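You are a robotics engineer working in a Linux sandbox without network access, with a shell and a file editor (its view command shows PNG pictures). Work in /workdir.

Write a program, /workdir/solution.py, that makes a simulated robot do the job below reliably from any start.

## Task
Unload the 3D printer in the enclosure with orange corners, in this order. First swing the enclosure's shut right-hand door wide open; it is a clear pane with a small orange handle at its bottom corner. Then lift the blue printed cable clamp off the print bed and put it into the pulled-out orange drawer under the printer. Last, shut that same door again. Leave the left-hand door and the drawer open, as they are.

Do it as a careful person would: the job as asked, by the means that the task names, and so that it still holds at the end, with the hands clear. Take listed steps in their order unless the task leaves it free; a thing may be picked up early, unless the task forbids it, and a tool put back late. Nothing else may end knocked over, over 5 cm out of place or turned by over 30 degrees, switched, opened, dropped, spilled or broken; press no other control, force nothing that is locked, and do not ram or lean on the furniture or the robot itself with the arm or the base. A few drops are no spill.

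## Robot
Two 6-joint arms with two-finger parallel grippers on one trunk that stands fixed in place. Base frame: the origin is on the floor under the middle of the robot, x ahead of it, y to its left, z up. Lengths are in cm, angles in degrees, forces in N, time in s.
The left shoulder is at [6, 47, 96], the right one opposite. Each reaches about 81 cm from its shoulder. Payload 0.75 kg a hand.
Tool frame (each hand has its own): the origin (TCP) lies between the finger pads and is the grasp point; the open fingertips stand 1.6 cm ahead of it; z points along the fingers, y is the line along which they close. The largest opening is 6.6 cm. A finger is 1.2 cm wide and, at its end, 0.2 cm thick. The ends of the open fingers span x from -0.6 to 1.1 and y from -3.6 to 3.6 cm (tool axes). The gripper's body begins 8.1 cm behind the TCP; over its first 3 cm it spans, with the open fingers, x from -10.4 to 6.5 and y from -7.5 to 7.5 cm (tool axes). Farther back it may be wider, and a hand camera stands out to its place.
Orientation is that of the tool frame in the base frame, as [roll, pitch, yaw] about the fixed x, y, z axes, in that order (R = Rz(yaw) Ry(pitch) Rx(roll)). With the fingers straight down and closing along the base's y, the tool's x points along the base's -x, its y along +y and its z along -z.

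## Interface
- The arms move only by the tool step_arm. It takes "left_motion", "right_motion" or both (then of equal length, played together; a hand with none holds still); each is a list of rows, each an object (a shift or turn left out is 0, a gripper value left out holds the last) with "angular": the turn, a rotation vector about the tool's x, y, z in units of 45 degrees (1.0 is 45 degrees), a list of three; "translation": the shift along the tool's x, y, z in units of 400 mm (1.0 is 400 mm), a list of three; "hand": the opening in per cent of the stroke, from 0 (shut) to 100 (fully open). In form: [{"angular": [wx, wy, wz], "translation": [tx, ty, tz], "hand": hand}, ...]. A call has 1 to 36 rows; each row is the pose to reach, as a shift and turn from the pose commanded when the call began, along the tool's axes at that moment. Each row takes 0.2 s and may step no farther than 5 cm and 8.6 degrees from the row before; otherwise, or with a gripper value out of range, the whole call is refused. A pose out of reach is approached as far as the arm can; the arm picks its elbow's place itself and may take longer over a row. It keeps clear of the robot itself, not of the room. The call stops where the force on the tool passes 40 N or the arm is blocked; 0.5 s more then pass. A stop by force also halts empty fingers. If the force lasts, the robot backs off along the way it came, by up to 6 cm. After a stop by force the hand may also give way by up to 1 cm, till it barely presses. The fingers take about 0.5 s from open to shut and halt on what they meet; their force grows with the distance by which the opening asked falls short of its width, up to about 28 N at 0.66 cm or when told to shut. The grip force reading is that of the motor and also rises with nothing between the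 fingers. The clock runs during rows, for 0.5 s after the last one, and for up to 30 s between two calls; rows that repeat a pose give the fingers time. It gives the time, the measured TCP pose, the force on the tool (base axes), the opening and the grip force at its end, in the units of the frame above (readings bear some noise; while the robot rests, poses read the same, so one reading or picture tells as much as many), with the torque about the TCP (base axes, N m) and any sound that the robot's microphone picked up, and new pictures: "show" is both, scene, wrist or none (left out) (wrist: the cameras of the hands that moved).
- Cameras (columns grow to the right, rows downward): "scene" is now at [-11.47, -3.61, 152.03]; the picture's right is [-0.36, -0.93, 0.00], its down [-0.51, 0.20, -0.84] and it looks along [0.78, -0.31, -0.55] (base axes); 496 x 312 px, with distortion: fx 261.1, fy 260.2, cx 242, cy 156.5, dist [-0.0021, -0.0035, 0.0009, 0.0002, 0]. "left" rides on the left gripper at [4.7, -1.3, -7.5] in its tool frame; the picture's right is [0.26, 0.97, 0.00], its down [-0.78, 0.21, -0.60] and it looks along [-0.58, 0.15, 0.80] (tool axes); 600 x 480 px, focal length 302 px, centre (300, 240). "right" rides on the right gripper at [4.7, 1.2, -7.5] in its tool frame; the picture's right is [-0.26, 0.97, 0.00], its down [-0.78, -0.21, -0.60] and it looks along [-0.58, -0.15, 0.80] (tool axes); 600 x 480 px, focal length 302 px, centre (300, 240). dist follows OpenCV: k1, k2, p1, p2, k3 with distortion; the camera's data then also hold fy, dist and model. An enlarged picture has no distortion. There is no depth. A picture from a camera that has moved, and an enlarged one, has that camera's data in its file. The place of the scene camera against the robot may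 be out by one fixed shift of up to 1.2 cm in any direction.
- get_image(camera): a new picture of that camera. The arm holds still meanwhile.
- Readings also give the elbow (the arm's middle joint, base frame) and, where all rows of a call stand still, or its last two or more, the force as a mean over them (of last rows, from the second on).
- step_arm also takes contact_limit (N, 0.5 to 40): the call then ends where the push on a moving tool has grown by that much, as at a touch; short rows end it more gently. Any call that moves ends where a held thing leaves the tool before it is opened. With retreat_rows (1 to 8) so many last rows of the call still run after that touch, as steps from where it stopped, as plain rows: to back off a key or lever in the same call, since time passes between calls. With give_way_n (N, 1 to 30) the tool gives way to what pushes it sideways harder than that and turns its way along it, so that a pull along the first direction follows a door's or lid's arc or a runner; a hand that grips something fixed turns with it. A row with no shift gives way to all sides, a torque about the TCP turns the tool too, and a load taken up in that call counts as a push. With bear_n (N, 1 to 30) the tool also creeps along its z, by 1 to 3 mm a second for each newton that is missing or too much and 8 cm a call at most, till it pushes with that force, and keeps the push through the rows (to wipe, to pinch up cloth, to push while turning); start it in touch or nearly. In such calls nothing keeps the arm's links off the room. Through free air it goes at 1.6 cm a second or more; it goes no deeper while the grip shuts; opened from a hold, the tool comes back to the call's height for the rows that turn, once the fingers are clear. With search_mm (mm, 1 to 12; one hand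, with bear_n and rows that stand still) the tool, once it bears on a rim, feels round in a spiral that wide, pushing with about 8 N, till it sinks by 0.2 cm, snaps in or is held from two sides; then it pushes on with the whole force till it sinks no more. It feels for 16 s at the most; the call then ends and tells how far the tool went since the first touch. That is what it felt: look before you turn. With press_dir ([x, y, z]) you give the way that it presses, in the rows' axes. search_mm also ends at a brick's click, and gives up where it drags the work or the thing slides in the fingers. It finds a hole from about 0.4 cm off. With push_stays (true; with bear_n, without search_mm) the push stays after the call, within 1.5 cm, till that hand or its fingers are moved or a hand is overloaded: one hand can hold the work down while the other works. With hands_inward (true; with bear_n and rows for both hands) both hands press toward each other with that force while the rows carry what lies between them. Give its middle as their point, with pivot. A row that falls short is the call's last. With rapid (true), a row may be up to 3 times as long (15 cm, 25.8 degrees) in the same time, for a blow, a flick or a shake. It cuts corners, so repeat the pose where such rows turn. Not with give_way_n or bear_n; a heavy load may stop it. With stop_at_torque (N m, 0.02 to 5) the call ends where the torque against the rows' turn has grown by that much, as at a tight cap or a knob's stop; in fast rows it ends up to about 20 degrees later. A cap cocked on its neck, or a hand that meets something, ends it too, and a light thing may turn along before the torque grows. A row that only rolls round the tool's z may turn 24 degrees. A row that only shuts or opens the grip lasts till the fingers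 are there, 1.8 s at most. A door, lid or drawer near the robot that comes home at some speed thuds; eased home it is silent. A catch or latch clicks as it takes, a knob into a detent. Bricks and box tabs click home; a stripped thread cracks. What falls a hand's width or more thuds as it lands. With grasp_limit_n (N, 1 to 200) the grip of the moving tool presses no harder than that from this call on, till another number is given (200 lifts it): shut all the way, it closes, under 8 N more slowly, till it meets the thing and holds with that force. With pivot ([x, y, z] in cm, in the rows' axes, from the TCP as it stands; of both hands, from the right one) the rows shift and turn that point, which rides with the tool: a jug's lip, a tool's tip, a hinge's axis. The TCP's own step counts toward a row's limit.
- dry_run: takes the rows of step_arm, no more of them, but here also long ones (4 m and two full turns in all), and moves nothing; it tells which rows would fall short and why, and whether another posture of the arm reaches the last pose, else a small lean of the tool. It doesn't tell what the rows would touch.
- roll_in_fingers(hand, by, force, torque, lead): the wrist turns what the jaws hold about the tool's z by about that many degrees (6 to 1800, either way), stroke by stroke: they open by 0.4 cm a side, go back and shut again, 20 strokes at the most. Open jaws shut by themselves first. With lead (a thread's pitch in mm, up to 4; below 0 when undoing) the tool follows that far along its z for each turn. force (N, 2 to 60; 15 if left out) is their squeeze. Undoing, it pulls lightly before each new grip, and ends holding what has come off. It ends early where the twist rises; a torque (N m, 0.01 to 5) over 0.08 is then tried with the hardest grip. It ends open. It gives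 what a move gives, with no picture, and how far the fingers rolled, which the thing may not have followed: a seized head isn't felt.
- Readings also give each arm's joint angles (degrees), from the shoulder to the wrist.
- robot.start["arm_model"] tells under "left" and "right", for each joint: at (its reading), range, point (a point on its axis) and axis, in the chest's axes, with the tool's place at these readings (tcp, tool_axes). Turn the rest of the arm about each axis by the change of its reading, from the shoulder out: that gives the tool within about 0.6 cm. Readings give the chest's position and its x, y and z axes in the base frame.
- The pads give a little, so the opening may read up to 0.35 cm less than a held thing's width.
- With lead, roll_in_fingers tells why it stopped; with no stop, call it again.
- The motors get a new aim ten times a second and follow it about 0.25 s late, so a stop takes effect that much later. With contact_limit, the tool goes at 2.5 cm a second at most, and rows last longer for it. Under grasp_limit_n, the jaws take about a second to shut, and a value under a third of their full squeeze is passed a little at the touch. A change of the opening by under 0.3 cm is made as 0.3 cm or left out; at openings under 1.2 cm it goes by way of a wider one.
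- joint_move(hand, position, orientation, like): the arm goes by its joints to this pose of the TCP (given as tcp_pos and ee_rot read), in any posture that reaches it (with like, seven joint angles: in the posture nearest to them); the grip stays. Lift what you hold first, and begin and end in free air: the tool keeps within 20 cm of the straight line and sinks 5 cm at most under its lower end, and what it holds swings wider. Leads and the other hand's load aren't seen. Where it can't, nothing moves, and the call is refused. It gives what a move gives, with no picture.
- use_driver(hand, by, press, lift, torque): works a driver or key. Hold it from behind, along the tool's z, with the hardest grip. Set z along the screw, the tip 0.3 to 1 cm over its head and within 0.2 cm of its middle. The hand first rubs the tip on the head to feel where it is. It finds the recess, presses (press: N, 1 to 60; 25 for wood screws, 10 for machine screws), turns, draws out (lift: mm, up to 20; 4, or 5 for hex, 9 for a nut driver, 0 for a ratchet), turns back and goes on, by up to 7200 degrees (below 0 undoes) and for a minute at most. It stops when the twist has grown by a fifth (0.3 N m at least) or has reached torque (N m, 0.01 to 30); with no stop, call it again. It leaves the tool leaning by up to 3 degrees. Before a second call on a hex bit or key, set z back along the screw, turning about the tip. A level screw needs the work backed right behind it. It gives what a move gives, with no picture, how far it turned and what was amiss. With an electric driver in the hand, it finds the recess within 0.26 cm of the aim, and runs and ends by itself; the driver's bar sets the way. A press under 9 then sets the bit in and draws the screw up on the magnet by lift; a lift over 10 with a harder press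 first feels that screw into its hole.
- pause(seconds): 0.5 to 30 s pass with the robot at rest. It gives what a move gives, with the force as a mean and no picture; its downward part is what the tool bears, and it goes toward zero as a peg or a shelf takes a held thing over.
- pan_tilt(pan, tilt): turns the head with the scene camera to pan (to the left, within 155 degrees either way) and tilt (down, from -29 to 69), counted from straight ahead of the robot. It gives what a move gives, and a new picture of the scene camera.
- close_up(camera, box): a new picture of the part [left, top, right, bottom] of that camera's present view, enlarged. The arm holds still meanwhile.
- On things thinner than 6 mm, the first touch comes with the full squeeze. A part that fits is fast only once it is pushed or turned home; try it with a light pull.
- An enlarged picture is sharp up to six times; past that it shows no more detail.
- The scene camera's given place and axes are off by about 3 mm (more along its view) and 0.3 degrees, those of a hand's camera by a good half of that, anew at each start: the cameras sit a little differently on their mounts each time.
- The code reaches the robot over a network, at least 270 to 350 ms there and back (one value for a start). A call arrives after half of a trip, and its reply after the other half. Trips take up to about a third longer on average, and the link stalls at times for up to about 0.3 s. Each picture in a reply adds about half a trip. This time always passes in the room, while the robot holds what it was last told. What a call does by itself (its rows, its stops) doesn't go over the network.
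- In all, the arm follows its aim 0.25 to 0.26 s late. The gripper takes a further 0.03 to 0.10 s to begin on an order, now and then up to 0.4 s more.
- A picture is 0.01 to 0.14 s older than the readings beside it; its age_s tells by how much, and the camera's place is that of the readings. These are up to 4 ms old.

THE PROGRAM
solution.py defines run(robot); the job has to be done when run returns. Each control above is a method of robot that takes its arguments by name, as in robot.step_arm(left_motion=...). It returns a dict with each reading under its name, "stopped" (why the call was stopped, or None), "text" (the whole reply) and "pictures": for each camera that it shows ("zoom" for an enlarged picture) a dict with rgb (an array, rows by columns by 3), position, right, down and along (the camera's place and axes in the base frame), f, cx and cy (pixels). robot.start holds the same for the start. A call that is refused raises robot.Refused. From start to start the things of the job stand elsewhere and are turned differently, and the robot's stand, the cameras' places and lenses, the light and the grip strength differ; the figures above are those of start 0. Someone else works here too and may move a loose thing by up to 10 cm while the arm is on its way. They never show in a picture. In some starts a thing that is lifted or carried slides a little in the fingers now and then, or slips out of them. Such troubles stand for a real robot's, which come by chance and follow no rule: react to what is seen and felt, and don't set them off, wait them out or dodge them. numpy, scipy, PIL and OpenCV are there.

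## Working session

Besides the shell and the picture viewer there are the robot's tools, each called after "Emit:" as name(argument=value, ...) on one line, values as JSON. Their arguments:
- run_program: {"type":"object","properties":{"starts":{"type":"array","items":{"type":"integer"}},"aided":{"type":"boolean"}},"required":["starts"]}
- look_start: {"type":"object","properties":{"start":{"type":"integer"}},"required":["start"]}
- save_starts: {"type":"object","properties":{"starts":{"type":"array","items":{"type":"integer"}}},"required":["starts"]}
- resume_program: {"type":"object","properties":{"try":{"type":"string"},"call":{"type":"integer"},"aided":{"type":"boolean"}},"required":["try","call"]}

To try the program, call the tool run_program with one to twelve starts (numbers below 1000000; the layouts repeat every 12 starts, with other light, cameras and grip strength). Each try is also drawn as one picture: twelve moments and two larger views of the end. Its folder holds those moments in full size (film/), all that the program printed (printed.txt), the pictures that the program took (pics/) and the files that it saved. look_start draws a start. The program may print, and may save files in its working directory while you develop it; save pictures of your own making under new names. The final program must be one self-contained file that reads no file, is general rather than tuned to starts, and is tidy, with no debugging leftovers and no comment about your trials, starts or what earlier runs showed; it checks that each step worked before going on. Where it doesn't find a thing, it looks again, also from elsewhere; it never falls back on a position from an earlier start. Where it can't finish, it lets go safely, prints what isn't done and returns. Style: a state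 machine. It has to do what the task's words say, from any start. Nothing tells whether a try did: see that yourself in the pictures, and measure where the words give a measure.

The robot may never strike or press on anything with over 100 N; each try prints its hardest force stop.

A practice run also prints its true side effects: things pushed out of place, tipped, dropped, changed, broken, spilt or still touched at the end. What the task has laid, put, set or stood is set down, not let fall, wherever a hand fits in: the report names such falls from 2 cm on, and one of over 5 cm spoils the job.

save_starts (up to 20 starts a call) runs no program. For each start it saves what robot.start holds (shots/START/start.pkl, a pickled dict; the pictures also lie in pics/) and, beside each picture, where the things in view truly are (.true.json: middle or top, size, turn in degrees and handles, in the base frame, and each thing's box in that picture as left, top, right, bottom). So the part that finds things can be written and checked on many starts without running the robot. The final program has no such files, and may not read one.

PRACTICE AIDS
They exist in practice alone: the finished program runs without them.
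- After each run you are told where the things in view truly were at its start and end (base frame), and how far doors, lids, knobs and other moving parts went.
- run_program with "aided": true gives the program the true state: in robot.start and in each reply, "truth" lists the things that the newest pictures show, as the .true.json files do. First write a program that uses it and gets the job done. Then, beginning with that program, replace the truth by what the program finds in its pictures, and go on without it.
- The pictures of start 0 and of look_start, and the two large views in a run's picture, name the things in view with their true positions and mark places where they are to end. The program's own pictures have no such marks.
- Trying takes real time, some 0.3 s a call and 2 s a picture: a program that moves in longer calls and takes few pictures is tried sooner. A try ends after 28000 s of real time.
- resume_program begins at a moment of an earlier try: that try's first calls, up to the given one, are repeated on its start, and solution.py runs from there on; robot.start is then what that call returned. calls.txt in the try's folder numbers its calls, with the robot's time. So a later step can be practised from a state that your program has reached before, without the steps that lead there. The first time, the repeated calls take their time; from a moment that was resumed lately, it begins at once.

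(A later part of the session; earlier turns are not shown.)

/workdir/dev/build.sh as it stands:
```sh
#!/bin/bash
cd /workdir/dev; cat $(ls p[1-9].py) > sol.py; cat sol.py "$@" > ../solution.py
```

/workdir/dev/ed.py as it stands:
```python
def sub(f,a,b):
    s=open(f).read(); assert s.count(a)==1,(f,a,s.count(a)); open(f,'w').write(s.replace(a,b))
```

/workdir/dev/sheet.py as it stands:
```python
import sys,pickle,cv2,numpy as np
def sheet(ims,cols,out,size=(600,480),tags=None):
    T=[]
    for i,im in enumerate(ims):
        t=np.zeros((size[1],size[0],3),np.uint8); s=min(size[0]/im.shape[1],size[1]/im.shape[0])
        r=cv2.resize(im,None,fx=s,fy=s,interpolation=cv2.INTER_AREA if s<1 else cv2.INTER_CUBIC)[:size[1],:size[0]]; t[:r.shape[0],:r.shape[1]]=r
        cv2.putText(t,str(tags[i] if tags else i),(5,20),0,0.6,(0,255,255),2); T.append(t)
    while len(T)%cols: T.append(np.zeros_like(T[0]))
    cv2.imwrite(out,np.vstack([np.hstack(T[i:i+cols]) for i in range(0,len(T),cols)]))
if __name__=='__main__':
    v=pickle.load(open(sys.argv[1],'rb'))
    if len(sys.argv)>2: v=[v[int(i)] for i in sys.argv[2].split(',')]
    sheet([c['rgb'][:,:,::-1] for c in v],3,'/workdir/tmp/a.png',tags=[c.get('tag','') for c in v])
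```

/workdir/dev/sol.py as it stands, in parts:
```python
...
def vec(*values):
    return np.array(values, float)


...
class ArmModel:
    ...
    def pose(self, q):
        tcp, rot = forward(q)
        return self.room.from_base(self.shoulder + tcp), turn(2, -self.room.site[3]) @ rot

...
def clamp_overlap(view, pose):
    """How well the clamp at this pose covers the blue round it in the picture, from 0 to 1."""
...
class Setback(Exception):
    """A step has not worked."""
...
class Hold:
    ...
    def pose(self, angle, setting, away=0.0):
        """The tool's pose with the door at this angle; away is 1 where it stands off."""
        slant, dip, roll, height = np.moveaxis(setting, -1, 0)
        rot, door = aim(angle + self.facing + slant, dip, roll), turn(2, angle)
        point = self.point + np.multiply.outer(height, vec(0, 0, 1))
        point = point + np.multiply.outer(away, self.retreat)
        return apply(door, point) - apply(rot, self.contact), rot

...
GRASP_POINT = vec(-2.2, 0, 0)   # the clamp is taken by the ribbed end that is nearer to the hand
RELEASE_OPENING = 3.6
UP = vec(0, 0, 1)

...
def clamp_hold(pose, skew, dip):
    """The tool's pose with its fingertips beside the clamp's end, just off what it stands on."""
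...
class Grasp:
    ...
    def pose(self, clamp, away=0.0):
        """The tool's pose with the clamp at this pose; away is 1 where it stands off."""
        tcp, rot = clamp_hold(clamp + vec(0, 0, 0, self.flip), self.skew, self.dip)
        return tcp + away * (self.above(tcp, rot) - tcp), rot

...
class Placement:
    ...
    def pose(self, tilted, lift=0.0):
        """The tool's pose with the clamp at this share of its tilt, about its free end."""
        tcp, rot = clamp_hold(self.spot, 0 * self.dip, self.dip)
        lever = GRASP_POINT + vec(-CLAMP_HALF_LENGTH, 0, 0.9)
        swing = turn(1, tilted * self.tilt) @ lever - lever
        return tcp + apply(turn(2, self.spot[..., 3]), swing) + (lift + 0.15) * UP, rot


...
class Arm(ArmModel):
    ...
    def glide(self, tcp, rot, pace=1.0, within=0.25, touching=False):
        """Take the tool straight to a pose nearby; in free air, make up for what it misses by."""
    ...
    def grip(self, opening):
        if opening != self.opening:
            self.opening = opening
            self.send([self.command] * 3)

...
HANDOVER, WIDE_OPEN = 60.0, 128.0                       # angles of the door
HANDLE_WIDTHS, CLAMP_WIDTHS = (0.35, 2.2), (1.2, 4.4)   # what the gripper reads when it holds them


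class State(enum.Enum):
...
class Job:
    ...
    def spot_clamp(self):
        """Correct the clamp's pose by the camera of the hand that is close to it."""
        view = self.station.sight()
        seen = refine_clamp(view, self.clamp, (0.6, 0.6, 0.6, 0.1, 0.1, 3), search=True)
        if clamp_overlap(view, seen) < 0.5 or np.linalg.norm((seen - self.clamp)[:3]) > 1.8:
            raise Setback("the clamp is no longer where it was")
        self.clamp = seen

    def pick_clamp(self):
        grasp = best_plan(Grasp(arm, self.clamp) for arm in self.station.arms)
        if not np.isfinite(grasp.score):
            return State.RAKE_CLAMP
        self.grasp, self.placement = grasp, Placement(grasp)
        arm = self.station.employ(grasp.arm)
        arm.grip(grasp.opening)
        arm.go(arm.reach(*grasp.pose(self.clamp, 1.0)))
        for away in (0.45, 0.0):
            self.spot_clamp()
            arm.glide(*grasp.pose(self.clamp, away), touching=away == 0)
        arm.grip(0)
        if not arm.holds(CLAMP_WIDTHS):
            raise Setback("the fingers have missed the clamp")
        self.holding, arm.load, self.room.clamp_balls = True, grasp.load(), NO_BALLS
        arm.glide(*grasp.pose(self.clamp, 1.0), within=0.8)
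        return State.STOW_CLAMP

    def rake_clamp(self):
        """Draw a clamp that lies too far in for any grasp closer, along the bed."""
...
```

```bash
cd /workdir/dev; cat p2.py
```

```text
# -------------------------------------------------------------------------------------- seeing

PLAIN, ORANGE, TEAL, BLUE, HIDDEN = range(5)


class Solid:
    """A convex part of a model, with the colour it shows."""

    def __init__(self, points, colour):
        self.points, self.colour = np.array(points, float), colour
        hull = ConvexHull(self.points)
        self.facets = hull.equations
        self.planes = np.unique(np.round(hull.equations, 5), axis=0)
        self.edges = np.array([(corner[k - 1], corner[k - 2], i, j)
                               for i, corner in enumerate(hull.simplices)
                               for k, j in enumerate(hull.neighbors[i]) if i < j])

    def moved(self, rot, shift):
        other = copy.copy(self)
        other.points = self.points @ rot.T + shift
        other.facets, other.planes = (
            np.c_[p[:, :3] @ rot.T, p[:, 3] - p[:, :3] @ rot.T @ shift]
            for p in (self.facets, self.planes))
        return other

    def rim(self, eye):
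        """The ends of the edges that make its silhouette from the eye."""
        front = self.facets[:, :3] @ eye + self.facets[:, 3] > 0
        return self.points[self.edges[front[self.edges[:, 2]] != front[self.edges[:, 3]], :2]]

    def depth(self, eye, rays):
        slope = rays @ self.planes[:, :3].T
        slope[np.abs(slope) < 1e-9] = 1e-9
        t = -(self.planes[:, :3] @ eye + self.planes[:, 3]) / slope
        enter, leave = np.where(slope < 0, t, 0).max(1), np.where(slope > 0, t, 1e9).min(1)
        return np.where(enter < leave, enter, np.inf)


def block(colour, *box):
    return Solid(corners(*box), colour)


def moved(solids, rot=np.eye(3), shift=np.zeros(3)):
    return [solid.moved(rot, shift) for solid in solids]


def knob(colour, foot, radius, height):
    """A round control on the printer's sloping panel."""
    ring = turn(2, np.arange(0, 360, 30)) @ vec(radius, 0, 0)
    return Solid(np.r_[ring, ring + vec(0, 0, height)] @ turn(1, -45).T + foot, colour)


def drawer_solids(front, y0, y1):
    lip = [(x, y, z) for x, inset in ((front, 0), (front - 2, 1.25))
           for y in (y0 + inset, y1 - inset) for z in (-10.1, -10.0)]
    return [block(ORANGE, front, front + 22, y0, y1, -10.05, -5.58), Solid(lip, ORANGE)]


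LANDMARKS = [
    Solid([(s + lift, y, s - 0.23) for s in (1.78, 5.48) for y in (6.92, 12.88)
           for lift in (0, 0.02)], TEAL),                       # the printer's name plate
    knob(TEAL, vec(3.7, 28.0, 3.5), 1.03, 1.22),                # dial
    knob(ORANGE, vec(2.81, 15.8, 2.69), 0.77, 0.3),             # stop key
    *drawer_solids(0.25, 21.9, 38.34),                          # shut drawer
    block(ORANGE, 0.54, 5.6, -5.4, 0.0, -7.42, -4.88),          # corner pieces
    block(ORANGE, 0.54, 5.6, 44.2, 49.6, -7.42, -4.88),
    block(ORANGE, 0.54, 5.6, -5.4, 0.0, 0.0, 1.65),
    block(PLAIN, 0.49, 55.6, -5.4, 49.6, -4.88, -0.02),         # table top
    block(PLAIN, 0.7, 5.5, -5.3, -0.1, -40.0, 43.0),            # posts
    block(PLAIN, 0.7, 5.5, 44.3, 49.5, -40.0, -5.0),
    block(PLAIN, 4.8, 29.0, 6.9, 32.0, 6.3, BED_Z)]             # print bed
DRAWER = drawer_solids(0.0, 4.0, 20.58)                         # with its front at x = 0
DOOR = [
    block(ORANGE, -0.47, 0.24, 18.59, 21.79, 0.39, 1.76),       # the handle's block and tab
    Solid([(x, y, z) for x, y in ((-0.47, 18.96), (-0.47, 21.73), (-2.87, 20.54), (-2.87, 21.73))
           for z in (0.43, 1.05)], ORANGE),
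    block(ORANGE, -0.54, 0.24, -0.41, 5.02, 0.34, 2.32)]        # lower hinge
LEFT_DOOR = [Solid(solid.points * vec(1, -1, 1), solid.colour) for solid in DOOR]
CLAMP = [  # along x, standing on z = 0: its waist, its two ends and their four posts
    block(BLUE, -1.8, 1.8, -0.87, 0.87, 0.0, 1.1),
    *(Solid([(end * x, side * y, z) for x, y in ((1.6, 1.24), (3.25, 1.24), (3.47, 0.55))
             for side in (-1, 1) for z in (0.0, 1.1)], BLUE) for end in (-1, 1)),
    *(block(BLUE, x - 0.76, x + 0.76, y - 0.3, y + 0.3, 0.0, 1.83)
      for x in (-2.5, 2.5) for y in (-0.88, 0.88))]
FINGERS = [Solid([(x, side * y, z) for z, xs, ys in ((1.75, (-0.7, 1.2), (-0.15, 0.5)),
                                                     (-7.0, (-2.2, 2.3), (-0.15, 5.0)))
                  for x in xs for y in ys], HIDDEN) for side in (-1, 1)]


def door_at(angle):
    return moved(DOOR, turn(2, angle))


def left_door_at(angle):
    return moved(LEFT_DOOR, turn(2, -angle), LEFT_HINGE)


def drawer_at(front):
    return moved(DRAWER, shift=vec(front, 0, 0))


def clamp_at(pose):
    """The clamp at this x, y, height of its foot and direction of its length."""
    return moved(CLAMP, turn(2, pose[3]), pose[:3])


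def colour_layers(rgb):
    """How strongly each pixel shows each colour, and how surely it has it (from 0 to 1).

    Bright light washes orange out, and makes the dark things round it glow.
    """
    r, g, b = cv2.GaussianBlur(rgb.astype(np.float32), (0, 0), 0.8).transpose(2, 0, 1)
    orange = r - 1.3 * g - 0.2 * b + np.clip(2.5 * (r - 200), 0, 130)
    tint = np.array([0 * r, orange, (g + b) / 2 - 1.25 * r, b - 0.9 * g - r / 2])
    brightness = np.maximum(np.maximum(r, g), b)
    glare = 0.7 * cv2.dilate(r * (orange > 40), np.ones((21, 21)))
    washed_out = np.minimum((r - 235) / 12, (r - b - 45) / 25)
    purity = tint / (brightness + 20)
    purity[ORANGE] = (orange - 7) / (np.maximum(brightness, glare) + 20)
    mask = (purity - 0.1) / 0.15
    mask[ORANGE] = np.maximum(mask[ORANGE], washed_out)
    return tint, np.clip(mask, 0, 1)


class View:
    """A picture with its camera's pose, and what in it hides the scene."""

    def __init__(self, picture):
        self.focal = vec(picture["f"], picture.get("fy", picture["f"]))
        self.centre = vec(picture["cx"], picture["cy"])
        self.eye = np.array(picture["position"], float)
        axes = np.c_[picture["right"], picture["down"], picture["along"]]
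        self.axes = Rotation.from_matrix(axes).as_matrix()
        self.covers = []
        self.rgb = np.ascontiguousarray(picture["rgb"])
        self.size = vec(*self.rgb.shape[1::-1])
        if picture.get("dist") is not None:
            lens = np.diag([*self.focal, 1.0])
            lens[:2, 2] = self.centre
            self.rgb = cv2.undistort(self.rgb, lens, np.array(picture["dist"], float))
        self.tint, self.mask = colour_layers(self.rgb)

    def moved(self, rot, shift):
        other = copy.copy(self)
        other.eye, other.axes = rot @ self.eye + shift, rot @ self.axes
        other.covers = moved(self.covers, rot, shift)
        return other

    def project(self, points):
        local = (points - self.eye) @ self.axes
        return local[..., :2] / np.maximum(local[..., 2:], 1e-3) * self.focal + self.centre

    def inside(self, pixels, border=3):
        return ((pixels > border) & (pixels < self.size - 1 - border)).all(-1)

    def rays(self, pixels):
        return np.c_[(pixels - self.centre) / self.focal, np.ones(len(pixels))] @ self.axes.T

    def on_level(self, pixels, z):
        rays = self.rays(pixels)
        return self.eye + rays * (z - self.eye[2]) / rays[:, 2:]

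    def cast(self, solids, pixels):
        """Which solid each pixel shows (len(solids) for none), its colour and its depth."""
        rays = self.rays(pixels)
        depth = np.array([s.depth(self.eye, rays) for s in solids] + [np.full(len(rays), 1e6)])
        which = depth.argmin(0)
        return which, np.array([s.colour for s in solids] + [PLAIN])[which], depth.min(0)

    @staticmethod
    def sample(layers, colours, pixels):
        layer = np.broadcast_to(colours, pixels.shape[:-1])
        return map_coordinates(layers, [layer, pixels[..., 1], pixels[..., 0]], order=1)


def outline(view, solids, scenery=(), spacing=6):
    """Points on the visible colour boundaries that the solids should show.

    Gives the points, their pixels, the outward normals and the colours inside and outside.
    """
    owner, points, along = [np.zeros(0, int)], [np.zeros((0, 3))], [np.zeros((0, 3))]
    for k, solid in enumerate(solids):
        for ends in solid.rim(view.eye):
            count = int(min(80, np.linalg.norm(np.diff(view.project(ends), axis=0)) / spacing)) + 1
            points.append(ends[0] + np.outer((np.arange(count) + 0.5) / count, ends[1] - ends[0]))
            along.append(np.tile(ends[1] - ends[0], (count, 1)))
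            owner.append(np.full(count, k))
    owner, points, along = (np.concatenate(a) for a in (owner, points, along))
    keep = ((points - view.eye) @ view.axes[:, 2] > 2) & view.inside(view.project(points))
    owner, points, along = owner[keep], points[keep], along[keep]
    pixels = view.project(points)
    normals = (view.project(points + 1e-4 * along) - pixels)[:, ::-1] * vec(1, -1)
    middles = np.array([solid.points.mean(0) for solid in solids])[owner]
    inward = view.project(points + 1e-3 * (middles - points)) - pixels
    normals *= (-np.sign((inward * normals).sum(1))
                / (np.linalg.norm(normals, axis=1) + 1e-12))[:, None]
    everything = [*solids, *scenery, *view.covers]
    (_, deep, _), (shown, inner, _), (_, outer, _), (_, far, _) = (
        view.cast(everything, pixels + offset * normals) for offset in (-2.5, -0.3, 0.3, 2.5))
    keep = (shown == owner) & (deep == inner) & (far == outer) & (outer != inner)
    keep &= outer != HIDDEN
    return points[keep], pixels[keep], normals[keep], inner[keep], outer[keep]


def contrast(view, layers, boundary, offsets):
    """How much more of the inner colour than of the outer shows along the boundary's normals."""
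    _, pixels, normals, inner, outer = boundary
    probes = pixels[:, None] + normals[:, None] * offsets[:, None]
    return view.sample(layers, inner[:, None], probes) - view.sample(layers, outer[:, None], probes)


def nearest_edges(view, boundary, reach):
    """How far along each normal the picture has its edge, and whether it has one."""
    offsets = np.arange(-reach - 3, reach + 3.1, 0.5)
    tint, mask = (contrast(view, layers, boundary, offsets) for layers in (view.tint, view.mask))
    drop, offsets = tint[:, 4:-8] - tint[:, 8:-4], offsets[6:-6]
    score = np.where(mask[:, :-12] - mask[:, 12:] > 0.5, np.maximum(drop, 0), 0)
    score = score * np.exp(-0.5 * (offsets / reach) ** 2)
    peak = score.max(1)
    near = np.abs(offsets - offsets[score.argmax(1)][:, None]) <= 1.5
    weight = score * near * (score > 0.6 * peak[:, None])
    return weight @ offsets / (weight.sum(1) + 1e-9), peak > 3


def agreement(view, solids, scenery=(), slack=3.0):
    """How many of the solids' boundary points the picture bears out, and how many there are."""
    boundary = outline(view, solids, scenery, spacing=3)
    sides = contrast(view, view.mask, boundary, vec(-slack, slack))
    return (sides[:, 0] - sides[:, 1]).sum(), len(sides)


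def picture_shift(view, solids, reach=80, cell=4):
    """The shift in pixels that best lays the solids' colours on the picture's."""
    width, height = (view.size // cell).astype(int)
    pad = reach // cell
    rows, columns = grid(range(-pad, height + pad), range(-pad, width + pad))
    pixels = (np.c_[columns, rows] + 0.5) * cell - 0.5
    expected, covered = (view.cast(some, pixels)[1].reshape(height + 2 * pad, -1)
                         for some in (solids, view.covers))
    score = 0
    for colour in {solid.colour for solid in solids} - {PLAIN}:
        pattern = (expected == colour).astype(np.float32)
        pattern -= cv2.GaussianBlur(pattern, (0, 0), 5)
        seen = cv2.resize(view.mask[colour, :height * cell, :width * cell], (width, height),
                          interpolation=cv2.INTER_AREA) * (covered[pad:-pad, pad:-pad] != HIDDEN)
        score = score + cv2.matchTemplate(pattern, seen.astype(np.float32), cv2.TM_CCORR)
    row, column = np.unravel_index(score.argmax(), score.shape)
    return (pad - vec(column, row)) * cell


class Fit:
    """The small motion about a pivot that lays a model's outline on a picture.

    spread gives the expected size of the motion: three shifts, then three turns.
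    """

    def __init__(self, view, solids, pivot, spread, scenery=(), search=True):
        self.pivot, self.motion = pivot, np.zeros(6)
        prior = np.diag(1 / np.array(spread, float) ** 2)
        self.information, self.support, self.share = prior, 0, 0.0
        points = outline(view, solids, scenery)[0]
        if len(points) < 10:
            return
        if search:
            slopes = self.slopes(view, points)[1].reshape(-1, 6)
            shift, weight = np.tile(picture_shift(view, solids), len(points)), 0.04 / len(points)
            self.motion = np.linalg.solve(weight * slopes.T @ slopes + prior,
                                          weight * slopes.T @ shift)
        for reach in (20, 20, 14, 14, 9, 9, 6, 4, 3)[0 if search else 2:]:
            rot, shift = self.transform()
            boundary = outline(view, moved(solids, rot, shift), scenery)
            offsets, found = nearest_edges(view, boundary, reach)
            points, pixels, normals = (a[found] for a in boundary[:3])
            points, edges = (points - shift) @ rot, pixels + normals * offsets[found, None]
            scale = max(reach / 4, 1.0)
            for _ in range(4):
                pixels, slopes = self.slopes(view, points)
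                miss = ((edges - pixels) * normals).sum(1)
                slopes = np.einsum("ij,ijk->ik", normals, slopes)
                weight = 1 / (1 + (miss / scale) ** 2) ** 2 / (8 * scale ** 2)
                self.information = slopes.T * weight @ slopes + prior
                self.motion = self.motion + np.linalg.solve(
                    self.information, slopes.T @ (weight * miss) - prior @ self.motion)
        self.support = int((np.abs(miss) < 1.5).sum())
        self.share = self.support / max(len(found), 1)

    def transform(self, motion=None):
        motion = self.motion if motion is None else motion
        rot = from_rotvec(motion[3:])
        return rot, self.pivot - rot @ self.pivot + motion[:3]

    def inverse(self):
        rot, shift = self.transform()
        return rot.T, -rot.T @ shift

    def slopes(self, view, points):
        def pixels(motion):
            rot, shift = self.transform(motion)
            return view.project(points @ rot.T + shift)
        now = pixels(self.motion)
        return now, np.stack([(pixels(self.motion + 1e-3 * d) - now) / 1e-3 for d in np.eye(6)], -1)


def search_enclosure(view):
    """The enclosure's rough x, y, z and yaw in the base frame, from a whole scene picture."""
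    marks = [  # colour, weight, box
        (TEAL, 2.0, (2.3, 2.3, 7.5, 12.3, 2.1, 2.1)), (TEAL, 1.0, (3.2, 3.2, 28, 28, 4.0, 4.0)),
        (ORANGE, 1.0, (-1.5, -0.3, 20, 21.3, 1.0, 1.0)), (ORANGE, 1.0, (0, 0, -4, 4, 1.0, 1.0)),
        (ORANGE, 1.5, (0.2, 0.2, 23, 37, -9, -6.5)), (ORANGE, 1.5, (-6, -3, 5, 19.5, -6, -6)),
        (ORANGE, 1.0, (0.5, 0.5, -4.5, -1, -6.5, -6)), (ORANGE, -2.0, (0.5, 0.5, 0, 16, -4, -2)),
        (ORANGE, -1.5, (0.5, 0.5, 24, 40, -4, -1)), (ORANGE, -1.0, (-9, -6, 24, 36, -9, -9))]
    layers = np.array([cv2.GaussianBlur(layer, (0, 0), 1.2) for layer in view.mask])
    x, y = grid(np.arange(25, 85, 0.8), np.arange(-70, 45, 0.8))
    places, best = np.c_[x, y, np.full(len(x), TABLE_HEIGHT)], (-np.inf, None)
    for yaw in range(-30, 31, 3):
        score = 0
        for colour, weight, box in marks:
            points = np.unique(np.r_[corners(*box), [corners(*box).mean(0)]], axis=0)
            pixels = view.project(places[:, None] + points @ turn(2, yaw).T)
            score = score + weight * view.sample(layers, colour, pixels).mean(1)
        if score.max() > best[0]:
            best = score.max(), vec(*places[score.argmax()], yaw)
    return best[1]


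def best_setting(view, model, settings, scenery, slack=4.0):
    """The setting of a moving part that the picture bears out best; None if there is none."""
    scores = np.array([agreement(view, model(value), scenery, slack) for value in settings])
    top = scores[:, 0].argmax()
    if scores[top, 0] < max(8, 0.4 * scores[top, 1]):
        return None
    near = slice(max(top - 2, 0), top + 3)
    weight = np.maximum(scores[near, 0] - 0.8 * scores[top, 0], 0)
    return float(weight @ settings[near] / weight.sum())


def refine_door(view, angle, scenery):
    """The door's angle, from a picture and an estimate that is good to a few degrees."""
    fit = Fit(view, door_at(angle), np.zeros(3), (0.05, 0.05, 0.1, 0.02, 0.02, 3), scenery, False)
    return angle + fit.motion[5] if fit.support >= 15 and fit.share > 0.5 else angle


def clamp_sightings(view, room):
    """Where the picture shows blue things of the clamp's size: their feet, the largest first."""
    blue = cv2.morphologyEx((view.mask[BLUE] > 0.5).astype(np.uint8), cv2.MORPH_CLOSE,
                            np.ones((5, 5)))
    _, _, stats, middles = cv2.connectedComponentsWithStats(blue)
    supports = [(BED_Z, 3.5, 30, 6, 33), (DRAWER_FLOOR_Z, room.drawer_front, 3, *DRAWER_Y),
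                (0.0, 0, 45, -2, 46)]
    found = []
    for area, middle in zip(stats[1:, cv2.CC_STAT_AREA], middles[1:]):
        for level, x0, x1, y0, y1 in supports:
            x, y, z = point = view.on_level(middle[None], level + 0.9)[0]
            depth = (point - view.eye) @ view.axes[:, 2]
            size = area * depth ** 2 / view.focal.prod()
            if depth > 0 and x0 < x < x1 and y0 < y < y1:
                if 2 < size < 30:
                    found.append((size, x, y, level))
                break
    return [vec(*foot) for _, *foot in sorted(found, reverse=True)]


def clamp_overlap(view, pose):
    """How well the clamp at this pose covers the blue round it in the picture, from 0 to 1."""
    drawn, covered = np.zeros((2, *view.mask.shape[1:]), np.uint8)
    for layer, solids in ((drawn, clamp_at(pose)), (covered, view.covers)):
        for solid in solids:
            pixels = np.clip(view.project(solid.points), -3000, 3000)
            cv2.fillConvexPoly(layer, cv2.convexHull(np.round(pixels).astype(np.int32)), 1)
    reach = int(np.sqrt(drawn.sum()) / 4) * 2 + 1
    counted = cv2.dilate(drawn, np.ones((reach, reach))) * (1 - covered)
    blue = view.mask[BLUE] * counted
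    return (blue * drawn).sum() / (np.maximum(blue, drawn * counted).sum() + 50)


def clamp_pose(view, foot):
    """The pose of the clamp that the picture shows at about this place."""
    pose = max((vec(*foot, yaw) for yaw in range(0, 180, 10)), key=lambda p: clamp_overlap(view, p))
    return refine_clamp(view, pose, (0.7, 0.7, 0.05, 0.1, 0.1, 8), search=False)


def refine_clamp(view, pose, spread, search):
    return pose + Fit(view, clamp_at(pose), pose[:3], spread, search=search).motion[[0, 1, 2, 5]]


def drawer_contents(view, front):
    """Balls round what lies in the drawer: round things that rest on their thickest part."""
    rows, columns = grid(range(int(view.size[1])), range(int(view.size[0])))
    pixels = np.c_[columns, rows]
    x, y, _ = view.on_level(pixels, -5.6).T
    inside = (x > front + 0.5) & (y > DRAWER_Y[0] + 0.5) & (y < DRAWER_Y[1] - 0.5)
    inside &= view.on_level(pixels, -4.9)[:, 0] < 0.2
    scale = np.linalg.norm(view.eye - vec(front / 2, 12, DRAWER_FLOOR_Z)) / view.focal.mean()
    orange = view.tint[ORANGE]
    floor = cv2.morphologyEx(orange, cv2.MORPH_CLOSE, np.ones((int(1.5 / scale),) * 2))
    foreign = (view.mask[ORANGE] < 0.3) | (orange < 0.45 * floor)
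    foreign = (foreign & inside.reshape(foreign.shape)).astype(np.uint8)
    thickness = cv2.distanceTransform(foreign, cv2.DIST_L2, 5)
    things = cv2.connectedComponents(cv2.dilate(foreign, np.ones((9, 9))))[1]
    heights, balls = {}, []
    while thickness.max() * scale > 0.12 and len(balls) < 60:
        row, column = np.unravel_index(thickness.argmax(), thickness.shape)
        radius = thickness[row, column] * scale
        level = DRAWER_FLOOR_Z + heights.setdefault(things[row, column], radius)
        balls.append([*view.on_level(vec(column, row)[None], level)[0], radius])
        cv2.circle(thickness, (int(column), int(row)), int((radius + 0.6) / scale), 0, -1)
    return np.array(balls).reshape(-1, 4)
```

```bash
cd /workdir/dev; ls ../runs | tail -5; ls ../runs/030*; python grips.py '02*' '03*'
```

```text
030_start211
030_start212
030_start214
030_start215
030_start216
../runs/030_start145:
calls.txt
film
film.png
log.pkl
log.txt
pics
printed.txt
solution.py

../runs/030_start205:
calls.txt
film
film.png
log.pkl
log.txt
pics
printed.txt
solution.py

../runs/030_start206:
calls.txt
film
film.png
log.pkl
log.txt
pics
printed.txt
solution.py

../runs/030_start207:
calls.txt
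film
film.png
log.pkl
log.txt
pics
printed.txt
solution.py

../runs/030_start208:
calls.txt
film
film.png
log.pkl
log.txt
pics
printed.txt
solution.py

../runs/030_start209:
calls.txt
film
film.png
log.pkl
log.txt
pics
printed.txt
solution.py

../runs/030_start210:
calls.txt
film
film.png
log.pkl
log.txt
pics
printed.txt
solution.py

../runs/030_start211:
calls.txt
film
film.png
log.pkl
log.txt
pics
printed.txt
solution.py

../runs/030_start212:
calls.txt
film
film.png
log.pkl
log.txt
pics
printed.txt
solution.py

../runs/030_start214:
calls.txt
film
film.png
log.pkl
log.txt
pics
printed.txt
solution.py

../runs/030_start215:
calls.txt
film
film.png
log.pkl
log.txt
pics
printed.txt
solution.py

../runs/030_start216:
calls.txt
film
film.png
log.pkl
log.txt
pics
printed.txt
solution.py
025_start36   l skew    0 dip  40 w [1.79] yawerr  -38 tilt 89 zest 7.15 zmiss -0.31 Fz  -2 | ptilt  8 pmiss 1.43
029_start117  l skew    0 dip  50 w [2.41] yawerr    2 tilt  1 zest 6.57 zmiss -0.49 Fz   3 | ptilt 18 pmiss 0.27
029_start124  l skew    0 dip  56 w [2.41] yawerr    2 tilt  0 zest 6.60 zmiss -0.08 Fz   7 | ptilt 12 pmiss 0.41
029_start189  l skew    0 dip  56 w [2.39] yawerr    1 tilt  0 zest 6.62 zmiss  0.41 Fz   8 | ptilt 12 pmiss 0.39
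030_start145  l skew    0 dip  56 w [2.37] yawerr    1 tilt  1 zest 6.56 zmiss  0.03 Fz   8 | ptilt  0 pmiss 0.08
030_start205  l skew    0 dip  46 w [2.42] yawerr   -2 tilt  0 zest 6.83 zmiss -0.33 Fz   7 | ptilt 10 pmiss 0.23
030_start210  r skew    0 dip  34 w [2.38] yawerr    0 tilt 11 zest 6.81 zmiss  0.01 Fz  -3 | ptilt 34 pmiss 0.57
030_start214  l skew    0 dip  56 w [2.38] yawerr    1 tilt  0 zest 6.66 zmiss -0.14 Fz   7 | ptilt 12 pmiss 0.22
030_start216  l skew    0 dip  24 w [2.41] yawerr   -1 tilt  0 zest 7.00 zmiss -0.44 Fz  -1 | ptilt 32 pmiss 0.91
030_start208  l skew    4 dip  70 w [2.4] yawerr    0 tilt  1 zest 6.63 zmiss  0.02 Fz   8 | ptilt  0 pmiss -0.03
025_start44   r skew   16 dip  44 w [2.42] yawerr   -6 tilt  0 zest 6.61 zmiss -0.09 Fz   6 | ptilt 12 pmiss 0.24
030_start206  l skew   16 dip  20 w [2.4] yawerr   -1 tilt  1 zest 7.14 zmiss -0.16 Fz   1 | ptilt 36 pmiss 0.91
030_start215  r skew   20 dip  38 w [2.38] yawerr   -3 tilt  1 zest 6.83 zmiss -0.08 Fz  -6 | ptilt 18 pmiss 0.23
029_start134  l skew   24 dip  28 w [2.41] yawerr    0 tilt  0 zest 7.08 zmiss  0.03 Fz   6 | ptilt 28 pmiss 0.66
029_start170  l skew   24 dip  28 w [2.38] yawerr   -2 tilt  0 zest 7.35 zmiss -0.29 Fz   4 | ptilt 28 pmiss 0.11
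030_start207  r skew  -24 dip  50 w [2.42] yawerr    2 tilt  1 zest 6.83 zmiss -0.16 Fz   6 | ptilt 18 pmiss 0.35
024_start29   l skew   28 dip  30 w [2.39] yawerr   -4 tilt  1 zest 6.46 zmiss -0.01 Fz   6 | ptilt 26 pmiss 0.41
025_start38   l skew   28 dip  26 w [2.41] yawerr   -4 tilt  1 zest 6.83 zmiss  0.02 Fz   0 | ptilt 26 pmiss 0.69
030_start209  l skew   32 dip  34 w [2.4] yawerr    0 tilt  1 zest 6.48 zmiss -0.14 Fz   6 | ptilt 22 pmiss 0.55
029_start103  l skew   44 dip  54 w [2.42] yawerr    5 tilt  0 zest 6.83 zmiss  0.16 Fz   6 | ptilt  2 pmiss 0.08
030_start211  l skew   44 dip  50 w [2.75] yawerr  -18 tilt  1 zest 6.81 zmiss  0.13 Fz   3 | ptilt  6 pmiss nan
024_start32   r skew   48 dip  40 w [2.26] yawerr   -3 tilt  0 zest 6.66 zmiss -0.12 Fz   6 | ptilt 16 pmiss 0.62
029_start176  r skew   48 dip  40 w [2.27] yawerr   -2 tilt  2 zest 6.71 zmiss -0.16 Fz   1 | ptilt 16 pmiss 0.21
030_start212  r skew   48 dip  40 w [2.76] yawerr  -21 tilt  0 zest 6.69 zmiss  0.13 Fz  -4 | ptilt 16 pmiss 0.28
023_start29   l skew   52 dip  42 w [2.83] yawerr  -35 tilt  1 zest 6.50 zmiss -0.11 Fz   6 | ptilt  6 pmiss 0.22
023_start31   l skew   52 dip  56 w [1.48] yawerr  -85 tilt  0 zest 6.72 zmiss -0.06 Fz   7 | ptilt  0 pmiss nan
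023_start24   r skew  -56 dip  30 w [1.47] yawerr  -85 tilt  3 zest 6.81 zmiss  0.13 Fz  -5 | ptilt 26 pmiss 0.40
```

```bash
cd /workdir/dev; awk '/== FIND_CLAMP/{f=1} f{print}' ../runs/030_start211/log.txt | head -60 | cut -c1-220
```

```text
  116 == FIND_CLAMP  TRUE clamp [10.8 21.3  7.5] yaw 116 tilt 0 door 126.6
  116   sightings 14 [array([10.64, 21.33,  6.5 ])]
  116   fit 15 [ 0.21 -0.01  0.01 -0.    0.   -5.12] 100 0.73
  116   clamp [ 10.64  21.33   6.5  120.  ] -> [ 10.85  21.32   6.51 114.88] overlap 0.85 -> 0.91  TRUE clamp [10.8 21.3  7.5] yaw 116 tilt 0 door 126.6
  116   setting 16 -12.9
  116 == PICK_CLAMP  TRUE clamp [10.8 21.3  7.5] yaw 116 tilt 0 door 126.6
  116   grasp left score 0.4 gap 1.8 skew 44 dip 50
  116   grasp right score -inf gap -inf skew -48 dip 20
  116   place [ -6.4   12.75  -9.9  -72.  ] score 3.5 gap 1.3 dip 56 tilt 6 cpu 2.3
  116   route 13 len 175 gap 2.4 cpu 3.0
  136   l p=[-7.89 19.95 10.16] miss=[ 0.11 -0.05  0.16] e=93 up=1 trim=[ 0.06 -0.14 -0.18] F=[-8. 13. -2.] w=6.6 
  136   fit 17 [-0.09  0.15 -0.28  0.63  0.96 -0.29] 113 0.84
  136   calib site [49.48 -9.71 92.92  0.07] off [-0.05 -0.03 -0.06  1.01 -0.45 -1.08] mount [-0.01 -0.01 -0.03 -0.02  0.   -0.  ] chi 3.8
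  136   grip 6.6 -> 6.6 
  136   route 2 len 42 gap 2.0 cpu 0.0
  140   l p=[ 8.01 23.42 13.43] miss=[ 0.03 -0.12 -0.17] e=59 up=1 trim=[ 0.04 -0.02 -0.02] F=[-20.  13.  -9.] w=6.6 
  140   fit 18 [0. 0. 0. 0. 0. 0.] 0 0.0
  140   fit 19 [0. 0. 0. 0. 0. 0.] 0 0.0
  140   fit 20 [ 0.14  0.08  0.34 -0.    0.   -0.38] 64 0.77
  140   clamp [ 10.85  21.32   6.51 114.88] -> [ 10.99  21.4    6.85 114.5 ] overlap 0.74 -> 0.93  TRUE clamp [10.8 21.3  7.5] yaw 116 tilt 0 door 126.6
  142   l p=[ 8.98 23.25 10.88] miss=[ 0.02 -0.07 -0.37] e=61 up=1 trim=[-0.02  0.01  0.33] F=[ 5. -3.  5.] w=6.6 
  144   l p=[ 8.92 23.48 11.12] miss=[-0.04  0.16 -0.12] e=61 up=0 trim=[ 0.04 -0.15  0.38] F=[ 2. -0. -8.] w=6.6 
  144   fit 21 [0. 0. 0. 0. 0. 0.] 0 0.0
  144   fit 22 [0. 0. 0. 0. 0. 0.] 0 0.0
  144   fit 23 [ 0.1   0.07 -0.03 -0.    0.    1.09] 51 0.65
  144   clamp [ 10.99  21.4    6.85 114.5 ] -> [ 11.09  21.47   6.81 115.59] overlap 0.89 -> 0.91  TRUE clamp [10.8 21.3  7.5] yaw 116 tilt 0 door 126.6
  146   l p=[ 9.67 23.02  9.12] miss=[-0.04 -0.08  0.13] e=61 up=1 trim=[ 0.04 -0.15  0.38] F=[-5.  4.  3.] w=6.6 T
  148   grip 0 -> 2.75 
  150   l p=[ 8.39 23.83 14.48] miss=[0.19 0.17 0.57] e=57 up=0 trim=[-0.15 -0.19  0.2 ] F=[ 1. -0. -9.] w=2.75 
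  150 == STOW_CLAMP  TRUE clamp [10.6 21.6 12.8] yaw 142 tilt 1 door 126.6
  150   route 10 len 40 gap 1.9 cpu 0.2
  154 STOP stopped in row 10 (left hand): the held thing left the tool; the commanded pose is now the measured one
  154   l p=[-4.17  9.95  9.32] miss=[ 2.93 -4.96  9.79] e=66 up=0 trim=[0. 0. 0.] F=[ 5. -5.  3.] w=0.0 
  154 PRINT Setback in STOW_CLAMP: the left arm stopped in row 10 (left hand): the held thing left the tool; the commanded pose is now the measured one
  154 == RECOVER  TRUE clamp [-6.8 17.3 -8.7] yaw 144 tilt 87 door 126.6
  156   grip 1.5 -> 1.5 
  156   setting 24 125.35
  156   fit 25 [-0.01  0.   -0.03  0.   -0.    0.7 ] 30 0.55
  156   door 126.1  TRUE clamp [-6.8 17.3 -8.7] yaw 144 tilt 87 door 126.6
  156   route 12 len 225 gap 3.2 cpu 1.0
  175   l p=[-29.06  59.27  18.97] miss=[-0.07 -0.03 -0.13] e=115 up=0 trim=[0.06 0.03 0.12] F=[ 3.  2. -7.] w=1.5 
  175   setting 26 125.34
  175   fit 27 [-0.01  0.   -0.03  0.   -0.    0.72] 30 0.55
  175   door 126.1  TRUE clamp [-6.8 17.3 -8.7] yaw 144 tilt 87 door 126.6
  175 == FIND_CLAMP  TRUE clamp [-6.8 17.3 -8.7] yaw 144 tilt 87 door 126.6
  175   sightings 28 [array([-5.77, 17.18, -9.9 ])]
  175   fit 29 [ 0.17 -0.16  0.    0.   -0.    0.64] 21 0.19
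  175   clamp [ -5.77  17.18  -9.9  140.  ] -> [ -5.61  17.02  -9.9  140.64] overlap 0.65 -> 0.64  TRUE clamp [-6.8 17.3 -8.7] yaw 144 tilt 87 door 126.6
  175 == SWING_BACK  TRUE clamp [-6.8 17.3 -8.7] yaw 144 tilt 87 door 126.6
  175   swing right [[-9.0, 15.0, 0.0, 10.0], [27.0, 15.0, 0.0, 10.0]] 2.18 cpu 0.4
  175   grip 6.6 -> 6.6 
  175   route 8 len 140 gap 3.5 cpu 0.4
  186   r p=[-21.17 -15.55  10.  ] miss=[ 0.17 -0.01  0.  ] e=156 up=0 trim=[0.01 0.03 0.09] F=[7. 9. 1.] w=6.6 
  190   r p=[-16.49 -11.97   9.99] miss=[-0.    0.04 -0.01] e=147 up=1 trim=[ 0.01 -0.01  0.09] F=[-9. -8. -1.] w=6.6 
  191   grip 2.8 -> 2.81 
  204   r p=[-16.58  11.68   9.77] miss=[ 0.13 -0.02 -0.23] e=67 up=1 trim=[ 0.01 -0.01  0.09] F=[ -4. -22.  -1.] w=2.81 T
  206   grip 6.6 -> 6.6 
  209   r p=[-21.43  15.26   9.58] miss=[ 0.16  0.06 -0.42] e=53 up=1 trim=[-0.14 -0.07  0.51] F=[ -0. -26.  -2.] w=6.6 
  209   setting 30 57.38
  209   fit 31 [-0.   -0.   -0.    0.    0.   -0.49] 21 0.88
```

```bash
cd /workdir/dev; awk '/== PICK_CLAMP/{f=1} f{print}' ../runs/030_start212/log.txt | head -40 | cut -c1-220; cat show.py
```

```text
  116 == PICK_CLAMP  TRUE clamp [14.3 24.1  7.5] yaw 148 tilt 0 door 129.8
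  116   grasp left score -inf gap -inf skew -48 dip 20
  116   grasp right score -0.1 gap 2.0 skew 48 dip 40
  116   place [ -6.36  12.    -9.9  -72.  ] score 3.2 gap 1.3 dip 56 tilt 16 cpu 2.9
  116   grip 6.6 -> 6.6 
  116   route 12 len 204 gap 3.2 cpu 2.2
  136   r p=[10.59 24.47 13.09] miss=[ 0.18  0.29 -0.14] e=34 up=1 trim=[-0.1  -0.28  0.06] F=[-17. -22.  -5.] w=6.6 
  136   fit 17 [0. 0. 0. 0. 0. 0.] 0 0.0
  136   fit 18 [0. 0. 0. 0. 0. 0.] 0 0.0
  136   fit 19 [-0.14  0.24  0.14 -0.   -0.   -1.26] 62 0.7
  136   clamp [ 14.37  24.2    6.5  148.55] -> [ 14.23  24.44   6.64 147.3 ] overlap 0.74 -> 0.86  TRUE clamp [14.3 24.1  7.5] yaw 148 tilt 0 door 129.8
  139   r p=[11.25 24.57 10.65] miss=[-0.04 -0.22 -0.18] e=36 up=1 trim=[-0.06 -0.06  0.24] F=[1. 3. 6.] w=6.6 
  141   r p=[11.29 24.73 10.83] miss=[ 0.   -0.06  0.  ] e=34 up=1 trim=[-0.06 -0.01  0.24] F=[-17. -23.  -6.] w=6.6 
  141   fit 20 [0. 0. 0. 0. 0. 0.] 0 0.0
  141   fit 21 [0. 0. 0. 0. 0. 0.] 0 0.0
  141   fit 22 [-0.01  0.    0.06 -0.   -0.   -0.54] 57 0.63
  141   clamp [ 14.23  24.44   6.64 147.3 ] -> [ 14.22  24.44   6.69 146.76] overlap 0.86 -> 0.86  TRUE clamp [14.3 24.1  7.5] yaw 148 tilt 0 door 129.8
  143   r p=[12.11 25.11  8.94] miss=[0.   0.08 0.13] e=32 up=1 trim=[-0.06 -0.01  0.24] F=[-18. -20.  -4.] w=6.6 T
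  145   grip 0 -> 2.76 
  148   r p=[10.18 24.76 13.41] miss=[-0.08  0.21 -0.01] e=30 up=0 trim=[ 0.02 -0.21  0.24] F=[ 2.  1. -7.] w=2.76 
  148 == STOW_CLAMP  TRUE clamp [13.8 24.5 11.9] yaw 175 tilt 0 door 129.8
  148   route 9 len 81 gap 3.2 cpu 0.3
  155   r p=[-6.88 13.78  0.59] miss=[ 0.08 -0.05  0.12] e=53 up=1 trim=[-0.06 -0.16  0.11] F=[-6. -9. -0.] w=2.74 
  155   fit 23 [-0.22 -0.    0.32 -0.06  0.19  0.25] 69 0.86
  155   calib site [ 44.85 -24.4   93.07   0.12] off [-0.13  0.07 -0.14  0.29 -0.97 -1.65] mount [ 0.14  0.09 -0.03 -0.13 -0.01 -0.04] chi 12.1
  157   r p=[-7.03 13.78  0.29] miss=[-0.07 -0.06 -0.18] e=53 up=1 trim=[ 0.02 -0.1   0.29] F=[-10. -19.  -2.] w=2.74 
  159   r p=[-6.92 13.95 -4.88] miss=[0.03 0.12 0.15] e=57 up=1 trim=[-0.01 -0.22  0.14] F=[1. 2. 6.] w=2.74 
  161   r p=[-6.97 14.22 -7.28] miss=[ 0.13 -0.07  0.28] e=58 up=1 trim=[-0.01 -0.22  0.14] F=[-10. -18.   5.] w=2.38 T MOVED hex key [ 36.  -12.2  83.3] -> [ 36.4 -12.4  83.3]
  164   grip 3.4 -> 3.38 
  166   r p=[-6.96 14.27 -0.79] miss=[ 0.14 -0.01  0.27] e=52 up=0 trim=[-0.14 -0.19  0.06] F=[ 4.  4. -6.] w=3.38 
  166 == FIND_CLAMP  TRUE clamp [-5.8 11.  -8.7] yaw 108 tilt 7 door 129.8
  166   route 8 len 180 gap 3.1 cpu 1.0
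  177   r p=[-24.58 -22.73  19.09] miss=[-0.33 -0.18  0.15] e=115 up=0 trim=[ 0.19 -0.02 -0.08] F=[ 4.  2. -5.] w=3.38 
  177   sightings 24 [array([-5.77, 10.86, -9.9 ])]
  177   fit 25 [-0.05 -0.02 -0.   -0.    0.   -0.14] 71 0.66
  177   clamp [ -5.77  10.86  -9.9  110.  ] -> [ -5.82  10.85  -9.9  109.86] overlap 0.85 -> 0.85  TRUE clamp [-5.8 11.  -8.7] yaw 108 tilt 7 door 129.8
  177 == SWING_BACK  TRUE clamp [-5.8 11.  -8.7] yaw 108 tilt 7 door 129.8
  177   swing right [[-45.0, 27.0, 0.0, 6.0], [0.0, 27.0, 0.0, 6.0]] 0.35 cpu 0.6
  181   grip 6.6 -> 6.6 
  181   route 10 len 116 gap 1.2 cpu 0.2
import sys,pickle,cv2,numpy as np,glob
from sheet import sheet
def load(run):
    run,_,st=str(run).partition(':')
    return pickle.load(open(glob.glob(f'/workdir/runs/{int(run):03d}_start{st or "*"}/log.pkl')[0],'rb'))
if __name__=='__main__':
    V=load(sys.argv[1])['views']; idx=range(len(V))
    if len(sys.argv)>2: idx=[int(i) for i in sys.argv[2].split(',')]
    ims=[]
    for i in idx:
        v=V[i]; im=cv2.imdecode(v['jpg'],1); im=(255*(im/255.)**.75).astype(np.uint8)
        for p in v['outline']: cv2.circle(im,tuple(np.round(p).astype(int).tolist()),0,(0,255,0),-1)
        ims.append(im)
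    n=len(ims); cols=2 if n<=4 else 3 if n<=9 else 4
    sheet(ims,cols,'/workdir/tmp/a.png',size=(600,480) if n<=6 else (450,360) if n<=9 else (400,300),tags=[f"{i} {V[i]['tag']}" for i in idx])
def view_of(v):
    import sol
    rgb=cv2.imdecode(v['jpg'],1)[:,:,::-1]
    w=sol.View(dict(rgb=rgb,f=v['focal'][0],fy=v['focal'][1],cx=v['centre'][0],cy=v['centre'][1],position=v['eye'],right=v['axes'][:,0],down=v['axes'][:,1],along=v['axes'][:,2]))
    w.covers=[sol.Solid(p,sol.HIDDEN) for p in v['covers']]
    return w
def overlay(w,solids,scenery=(),k=2,gamma=.75):
    import sol
    im=cv2.resize((255*(w.rgb[:,:,::-1]/255.)**gamma).astype(np.uint8),None,fx=k,fy=k,interpolation=cv2.INTER_CUBIC)
    if len(solids):
        for p in sol.outline(w,solids,scenery,2)[1]: cv2.circle(im,tuple(np.round((p+.5)*k-.5).astype(int).tolist()),1,(0,255,0),-1)
    return im
```

```bash
cd /workdir/dev; cat ed.py; cat > /tmp/e.py <<'EOF'
from ed import sub
sub('p3.py', '''        tcp, rot = clamp_hold(clamp + vec(0, 0, 0, self.flip), self.skew, self.dip)
        return tcp + away''', '''        tcp, rot = clamp_hold(clamp + vec(0, 0, -SINK, self.flip), self.skew, self.dip)
        return tcp + away''')
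sub('p3.py', '''RELEASE_OPENING = 3.6
''', '''SINK = 0.4                      # so much lower the fingertips are sent, to brush the bed
RELEASE_OPENING = 3.6
''')
sub('p3.py', '''swing) + (lift + 0.15) * UP, rot''', '''swing) + (lift - 0.05) * UP, rot''')
sub('p6.py', '''HANDLE_WIDTHS, CLAMP_WIDTHS = (0.35, 2.2), (1.2, 4.4)   # what the gripper reads when it holds them
''', '''HANDLE_WIDTHS, CLAMP_WIDTHS = (0.35, 2.2), (1.2, 4.4)   # what the gripper reads when it holds them
ASKEW_WIDTH = 2.55                                      # wider, it has the clamp by the corners
''')
sub('p6.py', '''            raise Setback("the fingers have missed the clamp")
''', '''            raise Setback("the fingers have missed the clamp")
        if arm.width > ASKEW_WIDTH and self.visits[State.PICK_CLAMP] < 6:
            arm.grip(grasp.opening)
            arm.glide(*grasp.pose(self.clamp, 1.0), within=0.8)
            return State.FIND_CLAMP
''')
sub('p6.py', '''    def pick_clamp(self):
''', '''    def pick_clamp(self):
        """Take the clamp and lift it; one that has turned only part way into line is taken anew."""
''')
sub('p6.py', 'clamp_overlap(view, seen) < 0.5', 'clamp_overlap(view, seen) < 0.38')
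EOF
PYTHONPATH=. python /tmp/e.py; ./build.sh dbg.py; python -c "import sol"; awk 'length>100' sol.py; grep -n "no longer" -B6 ../runs/030_start216/log.txt | cut -c1-200
```

```text
def sub(f,a,b):
    s=open(f).read(); assert s.count(a)==1,(f,a,s.count(a)); open(f,'w').write(s.replace(a,b))
76-  122   route 2 len 24 gap 2.7 cpu 0.0
77-  124   l p=[ 4.09 24.77 13.16] miss=[-0.03 -0.02 -0.07] e=40 up=1 trim=[-0.05  0.15  0.54] F=[-22.  23. -10.] w=5.29 
78-  124   fit 20 [0. 0. 0. 0. 0. 0.] 0 0.0
79-  124   fit 21 [0. 0. 0. 0. 0. 0.] 0 0.0
80-  124   fit 22 [0. 0. 0. 0. 0. 0.] 0 0.0
81-  124   clamp [  8.54  23.75   6.5  164.08] -> [  8.54  23.75   6.5  164.08] overlap 0.00 -> 0.00  TRUE clamp [12.5 19.   7.5] yaw -17 tilt 0 door 128.3
82:  124 PRINT Setback in PICK_CLAMP: the clamp is no longer where it was
--
108-  152   clamp [ 12.52  19.04   6.5  162.24] -> [ 12.66  19.35   6.89 162.73] overlap 0.45 -> 0.66  TRUE clamp [12.5 19.   7.5] yaw -17 tilt 0 door 128.3
109-  154   l p=[ 8.87 20.39 10.42] miss=[-0.06 -0.12 -0.04] e=43 up=1 trim=[-0.02  0.19  0.86] F=[-21.  21.  -1.] w=5.0 
110-  154   fit 33 [0. 0. 0. 0. 0. 0.] 0 0.0
111-  154   fit 34 [0. 0. 0. 0. 0. 0.] 0 0.0
112-  154   fit 35 [ 0.33  0.11 -0.05  0.    0.   -0.38] 28 0.46
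113-  154   clamp [ 12.66  19.35   6.89 162.73] -> [ 12.99  19.46   6.84 162.36] overlap 0.40 -> 0.41  TRUE clamp [12.5 19.   7.5] yaw -17 tilt 0 door 128.3
114:  154 PRINT Setback in PICK_CLAMP: the clamp is no longer where it was
```

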